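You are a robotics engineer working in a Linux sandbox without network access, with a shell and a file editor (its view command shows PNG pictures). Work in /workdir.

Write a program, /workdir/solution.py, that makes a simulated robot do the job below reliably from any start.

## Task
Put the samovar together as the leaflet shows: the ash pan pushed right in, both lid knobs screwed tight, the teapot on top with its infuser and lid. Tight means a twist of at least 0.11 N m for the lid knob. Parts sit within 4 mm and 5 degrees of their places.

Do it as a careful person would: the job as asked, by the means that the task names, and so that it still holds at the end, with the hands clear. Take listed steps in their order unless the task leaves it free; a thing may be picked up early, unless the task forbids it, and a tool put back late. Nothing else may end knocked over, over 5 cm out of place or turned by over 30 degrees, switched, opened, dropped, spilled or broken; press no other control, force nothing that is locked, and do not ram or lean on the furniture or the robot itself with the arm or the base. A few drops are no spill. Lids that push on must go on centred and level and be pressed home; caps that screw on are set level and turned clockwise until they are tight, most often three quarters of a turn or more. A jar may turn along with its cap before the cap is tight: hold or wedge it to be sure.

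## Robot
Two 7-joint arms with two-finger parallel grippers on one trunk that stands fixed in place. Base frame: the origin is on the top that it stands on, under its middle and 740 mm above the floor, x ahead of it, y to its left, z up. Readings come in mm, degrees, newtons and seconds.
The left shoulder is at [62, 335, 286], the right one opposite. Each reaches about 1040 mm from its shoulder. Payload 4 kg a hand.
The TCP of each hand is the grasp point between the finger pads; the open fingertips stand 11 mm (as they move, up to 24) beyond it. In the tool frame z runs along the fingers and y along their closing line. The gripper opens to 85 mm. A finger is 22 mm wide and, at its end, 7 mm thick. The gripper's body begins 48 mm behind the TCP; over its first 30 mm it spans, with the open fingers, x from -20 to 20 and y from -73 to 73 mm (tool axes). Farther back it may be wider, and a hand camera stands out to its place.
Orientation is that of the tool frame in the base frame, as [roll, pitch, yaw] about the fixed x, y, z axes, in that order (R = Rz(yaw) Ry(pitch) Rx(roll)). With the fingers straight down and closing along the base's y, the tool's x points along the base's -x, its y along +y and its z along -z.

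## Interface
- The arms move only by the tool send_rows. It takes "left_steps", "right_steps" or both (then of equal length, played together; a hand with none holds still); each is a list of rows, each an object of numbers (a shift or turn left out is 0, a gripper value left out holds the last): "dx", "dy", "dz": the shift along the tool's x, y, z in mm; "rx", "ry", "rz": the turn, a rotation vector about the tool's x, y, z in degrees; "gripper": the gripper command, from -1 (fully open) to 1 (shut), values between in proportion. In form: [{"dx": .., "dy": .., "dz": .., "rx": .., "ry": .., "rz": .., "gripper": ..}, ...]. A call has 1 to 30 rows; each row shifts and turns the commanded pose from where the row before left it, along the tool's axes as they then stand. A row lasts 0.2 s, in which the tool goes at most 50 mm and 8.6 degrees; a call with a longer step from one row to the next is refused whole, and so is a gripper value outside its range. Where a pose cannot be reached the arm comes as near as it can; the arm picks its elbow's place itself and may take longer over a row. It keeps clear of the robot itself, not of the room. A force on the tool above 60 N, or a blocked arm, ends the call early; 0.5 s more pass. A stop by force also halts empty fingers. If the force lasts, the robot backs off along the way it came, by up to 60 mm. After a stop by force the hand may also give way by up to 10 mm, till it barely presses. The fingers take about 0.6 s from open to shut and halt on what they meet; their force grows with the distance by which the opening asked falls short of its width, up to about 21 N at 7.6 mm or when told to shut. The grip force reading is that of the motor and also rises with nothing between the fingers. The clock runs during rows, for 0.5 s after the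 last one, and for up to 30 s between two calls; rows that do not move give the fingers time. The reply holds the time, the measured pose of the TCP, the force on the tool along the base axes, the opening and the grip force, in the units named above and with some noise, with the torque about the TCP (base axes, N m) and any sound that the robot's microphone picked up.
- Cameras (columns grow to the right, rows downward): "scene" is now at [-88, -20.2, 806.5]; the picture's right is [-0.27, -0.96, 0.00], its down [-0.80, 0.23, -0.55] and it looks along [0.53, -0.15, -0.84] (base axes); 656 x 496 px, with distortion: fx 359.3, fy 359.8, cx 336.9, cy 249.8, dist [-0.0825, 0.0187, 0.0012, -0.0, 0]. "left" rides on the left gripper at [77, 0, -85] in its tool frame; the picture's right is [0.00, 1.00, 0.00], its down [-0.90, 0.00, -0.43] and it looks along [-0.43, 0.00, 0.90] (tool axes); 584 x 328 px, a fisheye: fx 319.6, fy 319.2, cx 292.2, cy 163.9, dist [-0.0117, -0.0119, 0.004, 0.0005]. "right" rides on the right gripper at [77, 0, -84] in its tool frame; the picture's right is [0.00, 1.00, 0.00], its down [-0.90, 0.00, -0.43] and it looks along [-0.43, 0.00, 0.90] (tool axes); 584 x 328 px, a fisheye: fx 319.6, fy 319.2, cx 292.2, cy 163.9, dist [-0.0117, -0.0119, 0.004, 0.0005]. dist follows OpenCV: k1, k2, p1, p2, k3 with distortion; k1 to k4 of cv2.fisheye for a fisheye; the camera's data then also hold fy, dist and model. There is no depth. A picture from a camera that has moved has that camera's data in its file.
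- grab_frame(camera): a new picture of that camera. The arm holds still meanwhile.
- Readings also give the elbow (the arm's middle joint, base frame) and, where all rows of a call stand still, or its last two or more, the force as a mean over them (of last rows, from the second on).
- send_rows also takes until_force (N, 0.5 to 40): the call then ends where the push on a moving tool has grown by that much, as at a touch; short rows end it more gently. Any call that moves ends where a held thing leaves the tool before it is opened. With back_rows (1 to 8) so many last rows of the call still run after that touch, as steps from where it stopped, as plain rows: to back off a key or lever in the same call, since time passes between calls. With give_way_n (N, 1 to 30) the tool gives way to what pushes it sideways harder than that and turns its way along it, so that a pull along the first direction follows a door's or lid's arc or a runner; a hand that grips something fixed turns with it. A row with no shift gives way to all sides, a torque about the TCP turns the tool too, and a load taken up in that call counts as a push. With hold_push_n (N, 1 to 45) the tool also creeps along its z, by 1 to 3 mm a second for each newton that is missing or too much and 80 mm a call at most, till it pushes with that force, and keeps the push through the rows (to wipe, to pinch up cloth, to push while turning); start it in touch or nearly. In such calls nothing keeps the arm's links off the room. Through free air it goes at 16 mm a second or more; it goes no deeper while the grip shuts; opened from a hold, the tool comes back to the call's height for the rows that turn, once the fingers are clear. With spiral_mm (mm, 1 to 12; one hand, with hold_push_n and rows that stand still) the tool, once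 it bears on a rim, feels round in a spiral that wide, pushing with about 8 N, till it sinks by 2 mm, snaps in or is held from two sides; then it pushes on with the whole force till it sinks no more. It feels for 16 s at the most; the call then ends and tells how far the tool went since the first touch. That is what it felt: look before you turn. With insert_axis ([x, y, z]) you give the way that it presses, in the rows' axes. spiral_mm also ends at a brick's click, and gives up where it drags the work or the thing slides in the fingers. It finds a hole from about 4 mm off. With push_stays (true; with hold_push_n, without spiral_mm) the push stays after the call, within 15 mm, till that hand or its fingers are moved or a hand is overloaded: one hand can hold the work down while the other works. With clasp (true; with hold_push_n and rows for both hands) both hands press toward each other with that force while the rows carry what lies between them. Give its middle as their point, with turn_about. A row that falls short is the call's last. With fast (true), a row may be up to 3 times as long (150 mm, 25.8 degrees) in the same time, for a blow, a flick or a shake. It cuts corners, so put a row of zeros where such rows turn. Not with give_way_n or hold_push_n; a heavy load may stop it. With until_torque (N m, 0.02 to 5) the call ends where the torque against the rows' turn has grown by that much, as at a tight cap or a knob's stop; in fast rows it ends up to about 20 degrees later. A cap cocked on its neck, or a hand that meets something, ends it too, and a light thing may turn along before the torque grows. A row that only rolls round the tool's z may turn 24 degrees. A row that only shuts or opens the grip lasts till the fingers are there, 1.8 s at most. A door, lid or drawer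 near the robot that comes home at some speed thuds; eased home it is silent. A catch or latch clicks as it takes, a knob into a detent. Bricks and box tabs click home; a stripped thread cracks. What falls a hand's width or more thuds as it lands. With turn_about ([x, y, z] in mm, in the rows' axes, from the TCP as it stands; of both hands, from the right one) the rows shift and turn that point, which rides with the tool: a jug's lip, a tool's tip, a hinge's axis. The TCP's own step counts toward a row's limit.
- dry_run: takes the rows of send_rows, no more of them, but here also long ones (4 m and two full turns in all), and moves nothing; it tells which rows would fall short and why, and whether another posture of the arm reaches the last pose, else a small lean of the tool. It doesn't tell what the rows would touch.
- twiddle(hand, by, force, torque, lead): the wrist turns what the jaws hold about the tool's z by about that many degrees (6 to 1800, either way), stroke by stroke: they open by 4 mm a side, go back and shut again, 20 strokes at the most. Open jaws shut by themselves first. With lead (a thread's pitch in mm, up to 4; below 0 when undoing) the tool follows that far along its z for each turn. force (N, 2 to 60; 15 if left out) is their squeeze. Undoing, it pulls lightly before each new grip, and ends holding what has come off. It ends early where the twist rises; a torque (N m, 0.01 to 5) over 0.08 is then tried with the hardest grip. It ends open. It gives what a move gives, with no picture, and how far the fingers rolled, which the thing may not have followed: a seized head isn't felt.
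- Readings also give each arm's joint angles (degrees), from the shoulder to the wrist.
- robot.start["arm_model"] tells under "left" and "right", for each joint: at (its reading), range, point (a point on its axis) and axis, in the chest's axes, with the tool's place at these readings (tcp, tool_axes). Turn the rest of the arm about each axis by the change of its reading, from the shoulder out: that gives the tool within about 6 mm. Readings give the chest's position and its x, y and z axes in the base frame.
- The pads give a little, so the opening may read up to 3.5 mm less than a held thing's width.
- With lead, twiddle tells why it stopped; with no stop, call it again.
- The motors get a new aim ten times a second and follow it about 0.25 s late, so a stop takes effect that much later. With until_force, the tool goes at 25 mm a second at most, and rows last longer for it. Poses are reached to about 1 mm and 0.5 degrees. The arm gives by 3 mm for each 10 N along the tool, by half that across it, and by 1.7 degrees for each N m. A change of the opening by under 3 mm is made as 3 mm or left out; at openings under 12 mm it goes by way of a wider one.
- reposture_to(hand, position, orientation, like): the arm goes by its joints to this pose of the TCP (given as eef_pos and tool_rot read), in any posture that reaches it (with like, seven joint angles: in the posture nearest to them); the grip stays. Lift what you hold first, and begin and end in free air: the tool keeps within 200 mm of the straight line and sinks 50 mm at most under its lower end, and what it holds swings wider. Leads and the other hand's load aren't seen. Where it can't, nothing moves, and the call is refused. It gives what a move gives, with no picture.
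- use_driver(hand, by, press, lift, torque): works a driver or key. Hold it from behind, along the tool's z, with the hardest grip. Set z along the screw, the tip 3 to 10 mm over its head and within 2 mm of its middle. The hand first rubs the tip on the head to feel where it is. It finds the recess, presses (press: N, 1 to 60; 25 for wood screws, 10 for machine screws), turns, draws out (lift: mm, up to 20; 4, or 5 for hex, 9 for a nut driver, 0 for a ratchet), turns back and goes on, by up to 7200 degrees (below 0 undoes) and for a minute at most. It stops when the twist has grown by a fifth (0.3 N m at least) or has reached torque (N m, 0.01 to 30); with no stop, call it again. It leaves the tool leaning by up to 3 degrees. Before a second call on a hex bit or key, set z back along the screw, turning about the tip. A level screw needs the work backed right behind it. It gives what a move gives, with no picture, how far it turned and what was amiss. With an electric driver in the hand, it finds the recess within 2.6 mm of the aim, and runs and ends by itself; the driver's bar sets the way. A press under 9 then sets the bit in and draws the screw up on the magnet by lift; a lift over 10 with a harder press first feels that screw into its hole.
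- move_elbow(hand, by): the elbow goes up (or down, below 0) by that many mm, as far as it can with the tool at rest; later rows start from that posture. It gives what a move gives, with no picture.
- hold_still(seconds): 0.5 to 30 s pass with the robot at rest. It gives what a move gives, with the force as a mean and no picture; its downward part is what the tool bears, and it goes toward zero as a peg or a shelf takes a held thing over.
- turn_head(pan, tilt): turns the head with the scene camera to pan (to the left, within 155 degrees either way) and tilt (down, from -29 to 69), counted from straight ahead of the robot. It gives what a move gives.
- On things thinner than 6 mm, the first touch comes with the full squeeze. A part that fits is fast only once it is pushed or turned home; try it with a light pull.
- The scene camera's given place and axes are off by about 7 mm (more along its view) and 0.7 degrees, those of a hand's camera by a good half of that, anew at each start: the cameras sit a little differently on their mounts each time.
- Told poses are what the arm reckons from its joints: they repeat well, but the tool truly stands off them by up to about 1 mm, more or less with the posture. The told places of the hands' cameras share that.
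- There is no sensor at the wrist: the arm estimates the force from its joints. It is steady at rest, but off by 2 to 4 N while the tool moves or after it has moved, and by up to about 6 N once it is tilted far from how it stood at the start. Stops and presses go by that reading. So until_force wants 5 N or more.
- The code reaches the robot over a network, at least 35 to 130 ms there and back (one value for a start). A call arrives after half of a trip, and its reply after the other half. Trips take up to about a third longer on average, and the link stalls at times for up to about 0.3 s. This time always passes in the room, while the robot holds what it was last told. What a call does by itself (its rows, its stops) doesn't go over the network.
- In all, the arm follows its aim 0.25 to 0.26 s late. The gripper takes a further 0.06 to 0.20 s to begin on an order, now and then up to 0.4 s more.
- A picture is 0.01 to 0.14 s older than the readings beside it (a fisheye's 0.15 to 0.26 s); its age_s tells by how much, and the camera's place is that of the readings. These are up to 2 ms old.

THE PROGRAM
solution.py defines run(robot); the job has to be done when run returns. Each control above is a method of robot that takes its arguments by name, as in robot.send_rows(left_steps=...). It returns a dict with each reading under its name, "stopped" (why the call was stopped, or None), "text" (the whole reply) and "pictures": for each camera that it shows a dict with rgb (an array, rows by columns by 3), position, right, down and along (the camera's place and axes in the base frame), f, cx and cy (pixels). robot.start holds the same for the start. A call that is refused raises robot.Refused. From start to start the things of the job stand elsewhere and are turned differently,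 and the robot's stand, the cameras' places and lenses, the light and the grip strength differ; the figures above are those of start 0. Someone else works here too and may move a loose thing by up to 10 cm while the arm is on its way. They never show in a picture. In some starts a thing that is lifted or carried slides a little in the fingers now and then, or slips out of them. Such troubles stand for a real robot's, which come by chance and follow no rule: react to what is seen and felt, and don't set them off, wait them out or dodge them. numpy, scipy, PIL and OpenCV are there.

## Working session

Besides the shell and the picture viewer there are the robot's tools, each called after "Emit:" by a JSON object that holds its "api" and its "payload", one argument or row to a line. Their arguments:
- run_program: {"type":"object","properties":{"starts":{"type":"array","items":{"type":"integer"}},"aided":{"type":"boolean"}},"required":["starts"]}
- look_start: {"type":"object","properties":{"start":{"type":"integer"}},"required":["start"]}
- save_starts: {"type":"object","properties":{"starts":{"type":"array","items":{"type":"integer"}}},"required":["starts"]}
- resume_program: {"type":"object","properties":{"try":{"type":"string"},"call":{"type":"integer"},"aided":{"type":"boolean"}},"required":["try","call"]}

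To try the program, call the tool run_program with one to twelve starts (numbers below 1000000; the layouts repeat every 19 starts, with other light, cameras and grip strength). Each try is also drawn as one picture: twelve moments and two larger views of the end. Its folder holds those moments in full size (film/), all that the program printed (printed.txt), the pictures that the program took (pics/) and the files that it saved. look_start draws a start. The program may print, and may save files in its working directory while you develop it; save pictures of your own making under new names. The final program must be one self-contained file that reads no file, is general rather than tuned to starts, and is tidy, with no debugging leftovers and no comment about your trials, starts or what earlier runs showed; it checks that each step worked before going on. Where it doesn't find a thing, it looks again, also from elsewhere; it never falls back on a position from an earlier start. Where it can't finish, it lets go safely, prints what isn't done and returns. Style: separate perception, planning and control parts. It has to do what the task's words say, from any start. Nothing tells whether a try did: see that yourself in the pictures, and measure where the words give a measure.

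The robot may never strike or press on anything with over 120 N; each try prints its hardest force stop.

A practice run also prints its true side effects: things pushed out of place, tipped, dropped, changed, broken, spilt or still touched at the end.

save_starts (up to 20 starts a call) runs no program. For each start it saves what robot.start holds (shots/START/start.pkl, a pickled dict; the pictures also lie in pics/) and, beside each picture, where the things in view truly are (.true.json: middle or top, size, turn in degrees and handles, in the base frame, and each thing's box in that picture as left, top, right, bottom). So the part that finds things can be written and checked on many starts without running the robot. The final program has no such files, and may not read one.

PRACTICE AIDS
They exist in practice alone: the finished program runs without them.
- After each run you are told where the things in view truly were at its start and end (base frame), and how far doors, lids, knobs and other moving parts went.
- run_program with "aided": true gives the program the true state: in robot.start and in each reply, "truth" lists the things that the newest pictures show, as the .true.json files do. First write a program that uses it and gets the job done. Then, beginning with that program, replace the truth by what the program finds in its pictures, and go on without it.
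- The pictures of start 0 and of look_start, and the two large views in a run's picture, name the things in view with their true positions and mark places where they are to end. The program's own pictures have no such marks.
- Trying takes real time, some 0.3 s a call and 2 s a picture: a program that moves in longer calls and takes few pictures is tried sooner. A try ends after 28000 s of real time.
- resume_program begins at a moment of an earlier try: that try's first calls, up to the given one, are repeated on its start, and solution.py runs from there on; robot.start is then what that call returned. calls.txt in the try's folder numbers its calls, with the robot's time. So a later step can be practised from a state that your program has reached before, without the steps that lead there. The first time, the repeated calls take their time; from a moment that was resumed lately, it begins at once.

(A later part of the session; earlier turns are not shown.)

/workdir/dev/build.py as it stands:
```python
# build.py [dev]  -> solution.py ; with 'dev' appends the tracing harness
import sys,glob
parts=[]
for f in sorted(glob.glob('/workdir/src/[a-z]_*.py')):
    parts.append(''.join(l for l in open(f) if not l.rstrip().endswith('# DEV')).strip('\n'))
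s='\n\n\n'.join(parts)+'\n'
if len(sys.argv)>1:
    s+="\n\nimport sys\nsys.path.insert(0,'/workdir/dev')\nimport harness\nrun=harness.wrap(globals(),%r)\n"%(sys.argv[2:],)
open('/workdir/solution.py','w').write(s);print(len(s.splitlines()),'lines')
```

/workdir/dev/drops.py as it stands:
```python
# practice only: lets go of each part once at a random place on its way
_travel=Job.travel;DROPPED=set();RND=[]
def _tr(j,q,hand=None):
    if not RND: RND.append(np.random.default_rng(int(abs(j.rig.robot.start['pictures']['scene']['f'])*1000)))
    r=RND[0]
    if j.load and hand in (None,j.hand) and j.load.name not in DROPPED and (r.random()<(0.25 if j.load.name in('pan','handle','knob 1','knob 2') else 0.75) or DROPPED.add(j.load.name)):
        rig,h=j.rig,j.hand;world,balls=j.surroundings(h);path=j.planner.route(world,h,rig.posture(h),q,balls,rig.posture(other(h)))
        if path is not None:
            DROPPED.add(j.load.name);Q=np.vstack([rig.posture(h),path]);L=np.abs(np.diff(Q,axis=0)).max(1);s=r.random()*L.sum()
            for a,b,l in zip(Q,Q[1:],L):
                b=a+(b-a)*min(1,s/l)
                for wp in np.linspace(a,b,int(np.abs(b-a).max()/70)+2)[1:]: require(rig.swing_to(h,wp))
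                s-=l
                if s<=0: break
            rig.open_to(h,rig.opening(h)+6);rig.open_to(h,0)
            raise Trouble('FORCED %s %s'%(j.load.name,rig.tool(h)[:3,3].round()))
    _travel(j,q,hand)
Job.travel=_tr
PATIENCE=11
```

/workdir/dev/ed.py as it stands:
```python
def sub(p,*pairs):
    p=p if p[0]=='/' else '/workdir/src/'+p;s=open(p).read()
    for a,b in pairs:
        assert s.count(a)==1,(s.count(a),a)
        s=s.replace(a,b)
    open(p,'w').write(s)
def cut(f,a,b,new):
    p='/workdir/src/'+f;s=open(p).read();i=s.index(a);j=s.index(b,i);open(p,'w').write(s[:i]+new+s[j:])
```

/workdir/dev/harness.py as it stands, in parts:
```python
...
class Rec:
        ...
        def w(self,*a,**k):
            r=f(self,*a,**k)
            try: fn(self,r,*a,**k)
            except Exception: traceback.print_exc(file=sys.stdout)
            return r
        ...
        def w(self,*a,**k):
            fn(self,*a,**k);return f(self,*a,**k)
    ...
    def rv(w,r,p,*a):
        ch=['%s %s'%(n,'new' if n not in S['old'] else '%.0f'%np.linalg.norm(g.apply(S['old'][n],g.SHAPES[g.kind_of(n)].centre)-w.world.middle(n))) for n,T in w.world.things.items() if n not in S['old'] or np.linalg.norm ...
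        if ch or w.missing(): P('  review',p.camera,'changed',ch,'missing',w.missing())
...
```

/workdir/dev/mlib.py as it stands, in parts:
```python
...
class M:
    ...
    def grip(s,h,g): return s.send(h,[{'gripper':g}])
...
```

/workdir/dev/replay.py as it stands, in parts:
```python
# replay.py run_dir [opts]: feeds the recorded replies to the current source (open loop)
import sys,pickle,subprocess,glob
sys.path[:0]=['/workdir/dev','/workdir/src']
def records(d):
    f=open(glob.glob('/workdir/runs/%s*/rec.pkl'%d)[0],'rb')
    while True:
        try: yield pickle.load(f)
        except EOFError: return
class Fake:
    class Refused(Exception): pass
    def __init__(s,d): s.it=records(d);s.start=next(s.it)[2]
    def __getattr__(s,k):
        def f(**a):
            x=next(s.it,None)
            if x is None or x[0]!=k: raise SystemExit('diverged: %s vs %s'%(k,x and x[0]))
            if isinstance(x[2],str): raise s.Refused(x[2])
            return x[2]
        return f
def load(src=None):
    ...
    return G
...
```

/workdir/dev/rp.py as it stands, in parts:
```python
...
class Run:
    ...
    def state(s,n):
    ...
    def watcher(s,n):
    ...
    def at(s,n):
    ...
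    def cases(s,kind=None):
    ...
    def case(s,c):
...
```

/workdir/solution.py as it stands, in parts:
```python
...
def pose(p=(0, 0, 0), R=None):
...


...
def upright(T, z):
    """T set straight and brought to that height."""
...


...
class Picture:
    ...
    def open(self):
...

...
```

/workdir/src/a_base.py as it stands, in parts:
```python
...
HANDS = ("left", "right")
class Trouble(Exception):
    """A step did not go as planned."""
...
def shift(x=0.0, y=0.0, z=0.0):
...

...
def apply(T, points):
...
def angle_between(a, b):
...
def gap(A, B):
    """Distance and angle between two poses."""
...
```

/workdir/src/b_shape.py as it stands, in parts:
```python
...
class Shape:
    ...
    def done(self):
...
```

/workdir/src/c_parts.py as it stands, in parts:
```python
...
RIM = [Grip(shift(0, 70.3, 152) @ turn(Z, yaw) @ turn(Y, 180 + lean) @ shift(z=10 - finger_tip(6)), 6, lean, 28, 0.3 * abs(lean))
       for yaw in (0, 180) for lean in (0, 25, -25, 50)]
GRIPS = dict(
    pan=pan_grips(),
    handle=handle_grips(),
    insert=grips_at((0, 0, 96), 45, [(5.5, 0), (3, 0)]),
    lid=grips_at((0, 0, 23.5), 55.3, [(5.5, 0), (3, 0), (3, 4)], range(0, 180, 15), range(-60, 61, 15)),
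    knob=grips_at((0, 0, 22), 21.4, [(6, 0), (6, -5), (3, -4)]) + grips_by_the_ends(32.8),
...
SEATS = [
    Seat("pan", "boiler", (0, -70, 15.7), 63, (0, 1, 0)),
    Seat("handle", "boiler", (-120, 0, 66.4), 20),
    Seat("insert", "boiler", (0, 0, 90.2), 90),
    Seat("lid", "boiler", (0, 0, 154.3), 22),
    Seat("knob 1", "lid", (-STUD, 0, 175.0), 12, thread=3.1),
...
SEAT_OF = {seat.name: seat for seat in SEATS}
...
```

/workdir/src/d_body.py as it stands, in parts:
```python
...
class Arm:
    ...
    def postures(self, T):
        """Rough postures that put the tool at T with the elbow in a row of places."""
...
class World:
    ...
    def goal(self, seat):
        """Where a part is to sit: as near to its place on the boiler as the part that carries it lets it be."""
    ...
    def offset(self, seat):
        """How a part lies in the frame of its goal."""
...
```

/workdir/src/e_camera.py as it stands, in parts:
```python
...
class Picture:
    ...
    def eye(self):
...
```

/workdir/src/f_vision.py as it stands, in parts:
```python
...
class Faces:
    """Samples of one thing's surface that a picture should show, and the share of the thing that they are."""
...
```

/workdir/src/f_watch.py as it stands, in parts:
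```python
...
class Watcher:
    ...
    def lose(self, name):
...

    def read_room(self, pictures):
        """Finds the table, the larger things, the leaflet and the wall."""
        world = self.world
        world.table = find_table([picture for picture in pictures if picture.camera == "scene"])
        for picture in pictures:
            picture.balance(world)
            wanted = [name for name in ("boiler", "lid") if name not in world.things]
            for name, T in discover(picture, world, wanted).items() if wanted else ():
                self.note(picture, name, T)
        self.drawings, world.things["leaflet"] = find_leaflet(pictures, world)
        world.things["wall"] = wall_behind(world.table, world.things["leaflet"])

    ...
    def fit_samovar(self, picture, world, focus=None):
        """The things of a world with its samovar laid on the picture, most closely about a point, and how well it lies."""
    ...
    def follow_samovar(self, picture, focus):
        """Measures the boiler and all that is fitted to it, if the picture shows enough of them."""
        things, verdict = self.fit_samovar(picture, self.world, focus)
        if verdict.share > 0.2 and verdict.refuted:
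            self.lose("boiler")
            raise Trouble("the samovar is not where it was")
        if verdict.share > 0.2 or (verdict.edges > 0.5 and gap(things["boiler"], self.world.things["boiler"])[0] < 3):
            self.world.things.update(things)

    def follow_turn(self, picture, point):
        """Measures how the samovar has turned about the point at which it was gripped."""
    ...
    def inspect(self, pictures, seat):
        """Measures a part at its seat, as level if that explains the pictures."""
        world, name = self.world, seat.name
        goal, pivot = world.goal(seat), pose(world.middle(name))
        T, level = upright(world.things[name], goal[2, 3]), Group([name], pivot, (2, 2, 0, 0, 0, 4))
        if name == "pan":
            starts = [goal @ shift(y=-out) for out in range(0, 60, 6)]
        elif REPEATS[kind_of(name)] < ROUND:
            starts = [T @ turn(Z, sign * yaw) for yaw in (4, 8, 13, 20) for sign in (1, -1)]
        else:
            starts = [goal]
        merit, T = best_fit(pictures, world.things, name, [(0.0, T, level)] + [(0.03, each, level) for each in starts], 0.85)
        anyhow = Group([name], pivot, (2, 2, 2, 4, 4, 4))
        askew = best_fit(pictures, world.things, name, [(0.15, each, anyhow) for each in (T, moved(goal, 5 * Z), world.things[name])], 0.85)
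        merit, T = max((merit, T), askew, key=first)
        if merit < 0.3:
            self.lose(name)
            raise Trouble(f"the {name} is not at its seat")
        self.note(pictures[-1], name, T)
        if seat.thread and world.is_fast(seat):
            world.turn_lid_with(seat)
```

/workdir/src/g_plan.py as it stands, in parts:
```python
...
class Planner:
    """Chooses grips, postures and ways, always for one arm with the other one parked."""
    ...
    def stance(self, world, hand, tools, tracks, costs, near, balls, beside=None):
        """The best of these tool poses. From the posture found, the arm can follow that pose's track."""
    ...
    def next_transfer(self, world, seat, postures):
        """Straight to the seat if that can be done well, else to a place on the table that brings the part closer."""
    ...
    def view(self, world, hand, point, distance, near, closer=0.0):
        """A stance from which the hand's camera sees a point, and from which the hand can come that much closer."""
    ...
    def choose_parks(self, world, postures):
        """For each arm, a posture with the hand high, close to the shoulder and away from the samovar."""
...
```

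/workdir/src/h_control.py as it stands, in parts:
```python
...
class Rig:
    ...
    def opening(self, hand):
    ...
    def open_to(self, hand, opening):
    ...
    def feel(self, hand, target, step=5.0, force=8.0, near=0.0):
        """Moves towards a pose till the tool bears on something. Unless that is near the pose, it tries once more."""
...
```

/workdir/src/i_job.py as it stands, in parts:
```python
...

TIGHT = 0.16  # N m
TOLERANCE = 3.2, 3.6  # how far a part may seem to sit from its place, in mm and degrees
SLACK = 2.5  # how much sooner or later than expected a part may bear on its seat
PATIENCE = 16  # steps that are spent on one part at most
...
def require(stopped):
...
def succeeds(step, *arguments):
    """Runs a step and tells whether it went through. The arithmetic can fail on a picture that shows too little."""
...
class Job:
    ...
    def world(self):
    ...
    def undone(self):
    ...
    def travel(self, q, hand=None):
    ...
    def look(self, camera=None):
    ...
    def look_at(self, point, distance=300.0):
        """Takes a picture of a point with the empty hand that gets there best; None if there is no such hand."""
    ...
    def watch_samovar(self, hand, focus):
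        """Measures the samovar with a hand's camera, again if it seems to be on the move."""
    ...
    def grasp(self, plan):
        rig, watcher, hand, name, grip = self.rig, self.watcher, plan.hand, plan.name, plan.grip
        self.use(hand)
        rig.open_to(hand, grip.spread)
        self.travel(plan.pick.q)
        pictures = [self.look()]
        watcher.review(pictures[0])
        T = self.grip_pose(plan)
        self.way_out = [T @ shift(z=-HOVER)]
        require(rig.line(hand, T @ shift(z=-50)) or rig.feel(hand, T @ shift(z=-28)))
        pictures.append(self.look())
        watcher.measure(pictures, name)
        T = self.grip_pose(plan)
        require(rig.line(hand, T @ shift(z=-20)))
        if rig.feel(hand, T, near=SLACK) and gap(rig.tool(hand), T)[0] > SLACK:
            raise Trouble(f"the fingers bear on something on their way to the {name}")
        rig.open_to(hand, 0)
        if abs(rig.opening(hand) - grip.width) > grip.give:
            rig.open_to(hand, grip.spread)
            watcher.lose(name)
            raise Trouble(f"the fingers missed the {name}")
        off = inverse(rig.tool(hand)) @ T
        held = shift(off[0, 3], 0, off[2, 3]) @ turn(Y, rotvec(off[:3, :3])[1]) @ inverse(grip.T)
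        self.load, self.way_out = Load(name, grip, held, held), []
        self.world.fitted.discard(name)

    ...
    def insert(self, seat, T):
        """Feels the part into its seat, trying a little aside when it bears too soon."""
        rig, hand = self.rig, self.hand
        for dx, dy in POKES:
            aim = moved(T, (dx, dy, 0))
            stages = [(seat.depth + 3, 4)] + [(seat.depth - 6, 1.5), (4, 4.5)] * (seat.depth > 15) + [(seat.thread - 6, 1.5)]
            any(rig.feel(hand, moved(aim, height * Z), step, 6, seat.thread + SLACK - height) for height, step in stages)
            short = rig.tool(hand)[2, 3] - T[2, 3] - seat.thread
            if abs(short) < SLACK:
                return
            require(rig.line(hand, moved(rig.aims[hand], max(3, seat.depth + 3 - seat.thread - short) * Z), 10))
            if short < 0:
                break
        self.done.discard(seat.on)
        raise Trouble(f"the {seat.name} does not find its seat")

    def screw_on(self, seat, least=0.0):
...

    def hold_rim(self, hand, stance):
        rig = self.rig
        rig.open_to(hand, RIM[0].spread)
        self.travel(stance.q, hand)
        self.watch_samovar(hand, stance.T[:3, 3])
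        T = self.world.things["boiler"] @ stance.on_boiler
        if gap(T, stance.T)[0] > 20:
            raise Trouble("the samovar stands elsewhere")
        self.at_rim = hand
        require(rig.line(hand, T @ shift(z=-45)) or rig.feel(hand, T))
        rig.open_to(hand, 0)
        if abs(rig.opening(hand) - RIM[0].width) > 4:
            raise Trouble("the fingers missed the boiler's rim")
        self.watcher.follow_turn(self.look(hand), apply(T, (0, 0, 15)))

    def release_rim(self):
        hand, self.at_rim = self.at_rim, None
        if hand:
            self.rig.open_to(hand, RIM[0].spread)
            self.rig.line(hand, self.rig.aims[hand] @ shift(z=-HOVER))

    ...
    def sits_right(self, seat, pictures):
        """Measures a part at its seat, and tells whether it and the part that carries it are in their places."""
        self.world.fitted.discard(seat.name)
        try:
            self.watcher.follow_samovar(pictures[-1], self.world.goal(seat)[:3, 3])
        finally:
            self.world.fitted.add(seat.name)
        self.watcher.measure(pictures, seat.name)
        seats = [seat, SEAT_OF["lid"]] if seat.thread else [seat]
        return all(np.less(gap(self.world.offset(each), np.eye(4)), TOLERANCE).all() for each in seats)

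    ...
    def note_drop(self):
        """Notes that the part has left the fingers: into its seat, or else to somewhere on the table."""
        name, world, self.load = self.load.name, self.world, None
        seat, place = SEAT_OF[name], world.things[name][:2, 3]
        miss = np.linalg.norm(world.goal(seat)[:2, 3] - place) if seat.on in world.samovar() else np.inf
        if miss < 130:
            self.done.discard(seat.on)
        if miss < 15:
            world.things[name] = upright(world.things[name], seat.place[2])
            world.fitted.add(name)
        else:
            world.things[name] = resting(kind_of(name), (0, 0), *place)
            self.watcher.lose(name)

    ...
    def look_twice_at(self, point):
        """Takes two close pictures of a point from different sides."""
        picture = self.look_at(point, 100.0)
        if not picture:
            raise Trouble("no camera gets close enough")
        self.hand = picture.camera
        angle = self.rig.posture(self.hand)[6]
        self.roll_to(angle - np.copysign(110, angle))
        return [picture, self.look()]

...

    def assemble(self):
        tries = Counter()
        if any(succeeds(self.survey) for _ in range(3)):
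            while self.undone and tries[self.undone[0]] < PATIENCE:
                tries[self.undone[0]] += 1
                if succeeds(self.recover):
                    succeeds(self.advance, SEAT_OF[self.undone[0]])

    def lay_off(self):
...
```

View /tmp/m.png

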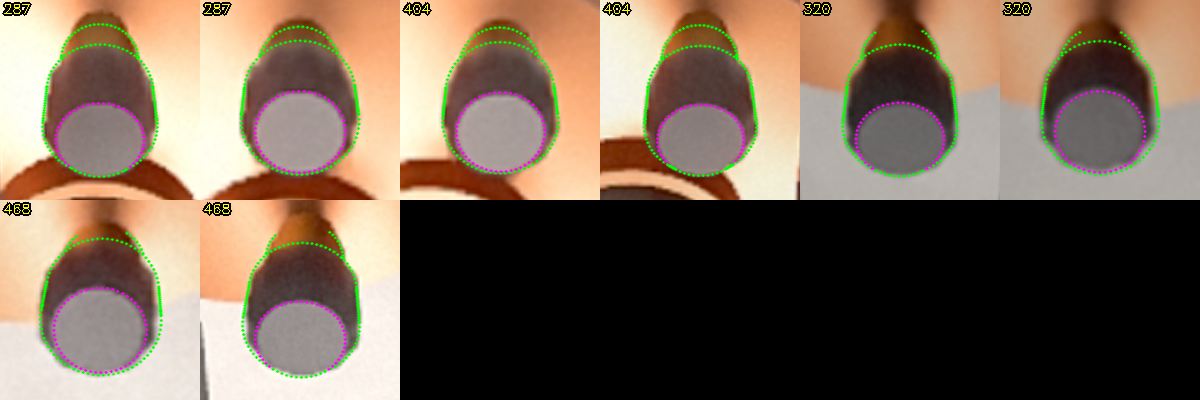

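```bash
cd /workdir && cat > /tmp/e.py <<'EOF'
from ed import *
sub('f_watch.py',("        if merit < 0.3:\n","        if merit < (0.18 if seat.thread else 0.3):  # a knob takes on the colour of the lid\n"))
cut('i_job.py',"    def hold_rim(","    def release_rim(",'''    def reach_for_rim(self, hand, stance):
        for back in (45, 0):
            self.watch_samovar(hand, stance.T[:3, 3])
            T = self.world.things["boiler"] @ stance.on_boiler
            if gap(T, stance.T)[0] > 20:
                raise Trouble("the samovar stands elsewhere")
            self.at_rim = hand
            require(self.rig.feel(hand, T @ shift(z=-back)))

    def hold_rim(self, hand, stance):
        rig = self.rig
        rig.open_to(hand, RIM[0].spread)
        self.travel(stance.q, hand)
        if succeeds(self.reach_for_rim, hand, stance):
            rig.open_to(hand, 0)
        if abs(rig.opening(hand) - RIM[0].width) > 4:
            self.watcher.lose("boiler")
            raise Trouble("the fingers did not get hold of the boiler's rim")
        self.watcher.follow_turn(self.look(hand), apply(rig.aims[hand], (0, 0, 15)))

''')
sub('i_job.py',
("""        self.done.discard(seat.on)
        raise Trouble(f"the {seat.name} does not find its seat")""","""        self.done.discard(seat.on)
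        self.watcher.lose("boiler")
        raise Trouble(f"the {seat.name} does not find its seat")"""),
("""        if miss < 130:
            self.done.discard(seat.on)
        if miss < 15:""","""        if 15 <= miss < 130:
            self.done.discard(seat.on)
        if miss < 15:"""),
("picture = self.look_at(point, 100.0)\n","picture = self.look_at(point, 100.0) or self.look_at(point, 160.0) or self.look_at(point, 220.0)\n"),
("TIGHT = 0.16","TIGHT = 0.18"),
)
EOF
dev/py /tmp/e.py; grep -h "twiddle" runs/02[45]*/trace.txt | grep -v "'stopped': None" | cut -c1-260 | head -30; cat dev/torq.py
```

```text
[284 t574 c76]     twiddle [ 412.5 -158.3  213.8] [  64.   23.   53.  105.  -20.   63. -129.] {'stopped': 'the twist at the wrist rose to the torque asked for', 'time_s': 574.3, 'fingers rolled': 37.0, 'strokes': 2}
[382 t833 c90]     twiddle [ 319.2 -215.4  214.7] [ 63.  45.  -4.  56.   4.  79. -30.] {'stopped': 'the twist at the wrist rose to the torque asked for', 'time_s': 833.1, 'fingers rolled': 42.0, 'strokes': 2}
[256 t538 c75]     twiddle [236.7 118.9 215.6] [ 31.   4. -20. 122.   2.  56. -33.] {'stopped': 'the twist at the wrist rose to the torque asked for', 'time_s': 538.2, 'fingers rolled': 42.0, 'strokes': 2}
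[313 t701 c79]     twiddle [342.4 140.3 214.3] [ 57.  36.  -3.  72.   2.  71. -35.] {'stopped': 'the twist at the wrist rose to the torque asked for', 'time_s': 700.7, 'fingers rolled': 43.0, 'strokes': 3}
[270 t540 c63]     twiddle [400.5  72.  215.6] [  2.  31. -54.  97.  27.  66. 123.] {'stopped': 'the twist at the wrist rose to the torque asked for', 'time_s': 540.4, 'fingers rolled': 32.0, 'strokes': 2}
[332 t731 c67]     twiddle [422.  -36.4 216.8] [ 33.  33. -20.  80.  12.  68.  22.] {'stopped': 'the twist at the wrist rose to the torque asked for', 'time_s': 731.3, 'fingers rolled': 41.0, 'strokes': 3}
[464 t891 c143]     twiddle [458.1  76.1 214.9] [  2.  36. -50.  88.  28.  69. 123.] {'stopped': 'the twist at the wrist rose to the torque asked for', 'time_s': 891.4, 'fingers rolled': 32.0, 'strokes': 2}
[546 t1096 c153]     twiddle [409.9 -22.3 215.9] [ 16.  39. -51.  83.  30.  72. 120.] {'stopped': 'the twist at the wrist rose to the torque asked for', 'time_s': 1095.8, 'fingers rolled': 41.0, 'strokes': 2}
[280 t667 c136]     twiddle [200.7 196.5 215.5] [ 70.  36.  -8.  72.   5.  72. -33.] {'stopped': 'the twist at the wrist rose to the torque asked for', 'time_s': 667.0, 'fingers rolled': 53.0, 'strokes': 3}
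[389 t936 c151]     twiddle [301.9 152.3 219.3] [ 24.   6. -13. 118.   1.  56. -34.] {'stopped': 'the twist at the wrist rose to the torque asked for', 'time_s': 936.4, 'fingers rolled': 32.0, 'strokes': 2}
[394 t788 c175]     twiddle [291.1 277.3 215.1] [ 65.  54. -13.  40.  11.  87.  28.] {'stopped': 'the twist at the wrist rose to the torque asked for', 'time_s': 788.1, 'fingers rolled': 32.0, 'strokes': 2}
[559 t1121 c205]     twiddle [358.5 193.5 213.8] [-17.  16. -52. 113.  15.  58. 129.] {'stopped': 'the twist at the wrist rose to the torque asked for', 'time_s': 1120.8, 'fingers rolled': 38.0, 'strokes': 2}
[346 t694 c100]     twiddle [343.9 242.1 214.3] [ 13.   6.  -4. 119.   0.  55. -26.] {'stopped': 'the twist at the wrist rose to the torque asked for', 'time_s': 694.5, 'fingers rolled': 42.0, 'strokes': 2}
[378 t829 c104]     twiddle [362.4 350.7 214.2] [ -2.   6.   2. 119.   0.  54. -32.] {'stopped': 'the twist at the wrist rose to the torque asked for', 'time_s': 829.4, 'fingers rolled': 32.0, 'strokes': 2}
[365 t718 c350]     twiddle [245.3 138.8 217.8] [ 27.   2. -19. 123.   0.  56. -33.] {'stopped': 'the twist at the wrist rose to the torque asked for', 'time_s': 718.0, 'fingers rolled': 42.0, 'strokes': 2}
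[438 t886 c357]     twiddle [342.6 189.6 214.1] [-22.  15. -57. 116.  15.  57. 130.] {'stopped': 'the twist at the wrist rose to the torque asked for', 'time_s': 886.3, 'fingers rolled': 37.0, 'strokes': 2}

_adv=Job.advance;TQ=[]
def _a(j,seat):
    if seat.name=='ring' and not TQ:
        TQ.append(1)
        for s in SEATS[4:6]:
            plan=j.planner.transfer(j.world,s.name,j.world.goal(s),s,j.rig.postures(),{},set());j.grasp(plan);rig,h=j.rig,j.hand;L=[]
            def rd():
                t=min((t for t in rig.reading['truth'] if t['name']=='lid knob'),key=lambda t:np.linalg.norm(t['centre']-rig.tool(h)[:3,3]));L.append((rig.reading[h+'_wrist_torque'][2],t['yaw']))
            rd()
            for k in range(10):
                rig.line(h,rig.aims[h]@turn(Z,1.5));rd()
                if abs(L[-1][0]-L[0][0])>0.22: break
            P('TORQUE',L);j.world.fitted.add(s.name);j.let_go()
    _adv(j,seat)
Job.advance=_a
```

```bash
cd /workdir && cat > /tmp/e.py <<'EOF'
from ed import *
sub('i_job.py',
("TIGHT = 0.18","TIGHT = 0.19"),
("TOLERANCE = 3.2, 3.6  # how far a part may seem to sit from its place, in mm and degrees\n",
 "TOLERANCE = 3.2, 3.7  # how far a part may seem to sit from its place, in mm and degrees\nRATTLE = 1.0  # by how much the loose tap handle may turn while the other parts go on\n"),
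("""        return all(np.less(gap(self.world.offset(each), np.eye(4)), TOLERANCE).all() for each in seats)""",
"""        limits = TOLERANCE[0], TOLERANCE[1] - RATTLE * (seat.name == "handle" and "insert" not in self.done)
        return all(np.less(gap(self.world.offset(each), np.eye(4)), limits).all() for each in seats)"""),
("""    def assemble(self):
        tries = Counter()
        if any(succeeds(self.survey) for _ in range(3)):
            while self.undone and tries[self.undone[0]] < PATIENCE:
                tries[self.undone[0]] += 1
                if succeeds(self.recover):
                    succeeds(self.advance, SEAT_OF[self.undone[0]])
""","""    def work_on(self):
        tries = Counter()
        while self.undone and tries[self.undone[0]] < PATIENCE:
            tries[self.undone[0]] += 1
            if succeeds(self.recover):
                succeeds(self.advance, SEAT_OF[self.undone[0]])

    def assemble(self):
        \"\"\"Fits the parts in the leaflet's order, and at last checks the loose tap handle once more.\"\"\"
        if any(succeeds(self.survey) for _ in range(3)):
            self.work_on()
        if not self.undone:
            self.done.discard("handle")
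            self.work_on()
"""))
EOF
dev/py /tmp/e.py; cat > /tmp/t3.py <<'EOF'
# share / verdict of the samovar in all recorded follow_samovar + review cases
from rp import *
import sys
for run in sys.argv[1:]:
    R=Run(run);out=[];rv=[]
    for c in R.cases():
        if c[0] not in('follow_samovar','review','sight_samovar'): continue
        try: w,ps,a=R.case(c)
        except Exception as e: continue
        p=ps[0]
        if c[0]=='review' and Faces(p,{"boiler":w.world.things["boiler"]},"boiler").share<=0.6: continue
        th,v=w.fit_samovar(p,w.world,a[0] if c[0]=='follow_samovar' else None)
        s='%d:%.2f/%.2f/%.2f'%(c[1][0],v.share,v.edges,v.colours)
        if c[0]=='follow_samovar':
            if v.share<0.3 or v.edges*v.colours**min(1,v.share/0.6)<0.5: out.append(s)
        elif v.share<0.5 or v.quality<0.5: rv.append(c[0][0]+p.camera[0]+s)
    print(run,'follow',' '.join(out));print('   review',' '.join(rv),flush=True)
EOF
(dev/py /tmp/t3.py 024_start114 024_start116 024_start119 024_start121 > /tmp/o1 2>&1 &  dev/py /tmp/t3.py 025_start146 025_start148 025_start151 025_start139 > /tmp/o2 2>&1; wait; cat /tmp/o1 /tmp/o2)
```

```text
024_start114 follow 68:0.30/0.82/0.76 77:0.11/0.73/0.68 166:0.18/0.68/0.28 201:0.17/0.64/0.68 203:0.15/0.69/0.59 212:0.18/0.73/0.69 410:0.72/0.66/0.74 434:0.09/0.85/0.90 436:0.13/0.85/0.90 488:0.15/0.86/0.87 490:0.22/0.87/0.89
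   review ss49:1.00/0.18/0.48
024_start116 follow 95:0.26/0.88/0.84 105:0.06/0.60/0.60 193:0.17/0.62/0.70 195:0.15/0.68/0.67 204:0.18/0.79/0.71
   review 
024_start119 follow 118:0.09/0.65/0.84 205:0.19/0.71/0.80 207:0.16/0.76/0.73 216:0.21/0.76/0.78 381:0.09/0.97/0.89 383:0.12/0.93/0.90
   review 
024_start121 follow 126:0.09/0.65/0.81 212:0.19/0.68/0.46 246:0.18/0.61/0.45 279:0.18/0.61/0.49 313:0.18/0.67/0.47 348:0.18/0.68/0.52 350:0.17/0.81/0.57 359:0.19/0.81/0.65
   review rs65:1.00/0.12/0.46 ss69:1.00/0.11/0.48
025_start146 follow 114:0.30/0.78/0.91 123:0.10/0.68/0.81 231:0.23/0.41/0.64 269:0.12/0.38/0.24 305:0.12/0.36/0.20 341:0.12/0.35/0.26 379:0.13/0.39/0.21 417:0.12/0.40/0.23 454:0.12/0.40/0.24 491:0.13/0.33/0.33 528:0.12/0.37/0.28 566:0.12/0.38/0.24
   review 
025_start148 follow 120:0.04/0.75/0.98 129:0.00/0.00/0.00 329:0.18/0.61/0.84 331:0.16/0.61/0.74 340:0.19/0.76/0.85 444:0.18/0.70/0.73
   review 
025_start151 follow 157:0.12/0.63/0.84 285:0.16/0.69/0.48 287:0.15/0.89/0.55 296:0.17/0.84/0.61
   review 
025_start139 follow 122:0.07/0.66/0.74 220:0.19/0.72/0.66
   review 
```

```bash
cd /workdir && cat > /tmp/e.py <<'EOF'
from ed import *
sub('f_watch.py',
("""        if verdict.share > 0.2 and verdict.refuted:""","""        in_view = verdict.share > 0.28
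        if in_view and verdict.refuted:"""),
("if verdict.share > 0.2 or (verdict.edges","if in_view or (verdict.edges"))
EOF
dev/py /tmp/e.py; cat > /tmp/t4.py <<'EOF'
from rp import *
for run in ('024_start114','024_start116','024_start119','024_start121','025_start148'):
    R=Run(run);n=len(R.L)-1;st=R.state(n);w=R.watcher(n);rig=R.at(n);pl=Planner(rig.arms);pl.choose_parks(w.world,rig.postures())
    for s in SEATS:
        if s.name not in w.world.fitted: w.world.things[s.name]=w.world.goal(s);w.world.fitted.add(s.name)
    pt=apply(w.world.things['handle'],GRIPS['handle'][0].T[:3,3])
    vs={h:pl.view(w.world,h,pt,100.,pl.parks[h]) for h in HANDS}
    t0=time.time();p=pl.next_transfer(w.world,SEAT_OF['handle'],pl.parks)
    print(run,{h:v and (round(v.cost),round(angle_between(v.T[:3,2],-Z))) for h,v in vs.items()},p and (p.hand,p.seated,p.grip.lean,round(p.cost)),round(time.time()-t0))
EOF
dev/py /tmp/t4.py
```

```text
024_start114 {'left': (13, 0), 'right': (14, 0)} ('left', True, 30, 24) 0
024_start116 {'left': (34, 20), 'right': (30, 20)} ('right', True, -15, 33) 0
024_start119 {'left': (30, 20), 'right': (30, 20)} ('left', True, -15, 35) 0
024_start121 {'left': (29, 20), 'right': (30, 20)} ('left', True, -15, 31) 0
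025_start148 {'left': (28, 0), 'right': (46, 20)} None 0
```

```bash
cd /workdir && cat > /tmp/e.py <<'EOF'
from ed import *
sub('f_watch.py',
("""    def read_room(""","""    def suppose_seated(self, name, T):
        \"\"\"Has the next look at a part's seat tell whether it is there, at about that pose.\"\"\"
        self.world.things[name] = T
        self.world.fitted.add(name)
        self.lost.discard(name)

    def read_room("""))
sub('i_job.py',
("""            world.things[name] = upright(world.things[name], seat.place[2])
            world.fitted.add(name)
""","""            self.watcher.suppose_seated(name, upright(world.things[name], seat.place[2]))
"""),
("""            watcher.lose(name)
            raise Trouble(f"the {name} is nowhere to be seen")""","""            watcher.suppose_seated(name, self.world.goal(SEAT_OF[name]))
            raise Trouble(f"the {name} is nowhere on the table")"""))
EOF
dev/py /tmp/e.py; python3 dev/build.py dev /workdir/dev/drops.py && python3 -c "import ast;ast.parse(open('/workdir/solution.py').read())"; df -h /workdir | tail -1; du -sh runs
```

```text
2731 lines
/dev/vda        252G  4.2G   77G   6% /
2.7G	runs
```

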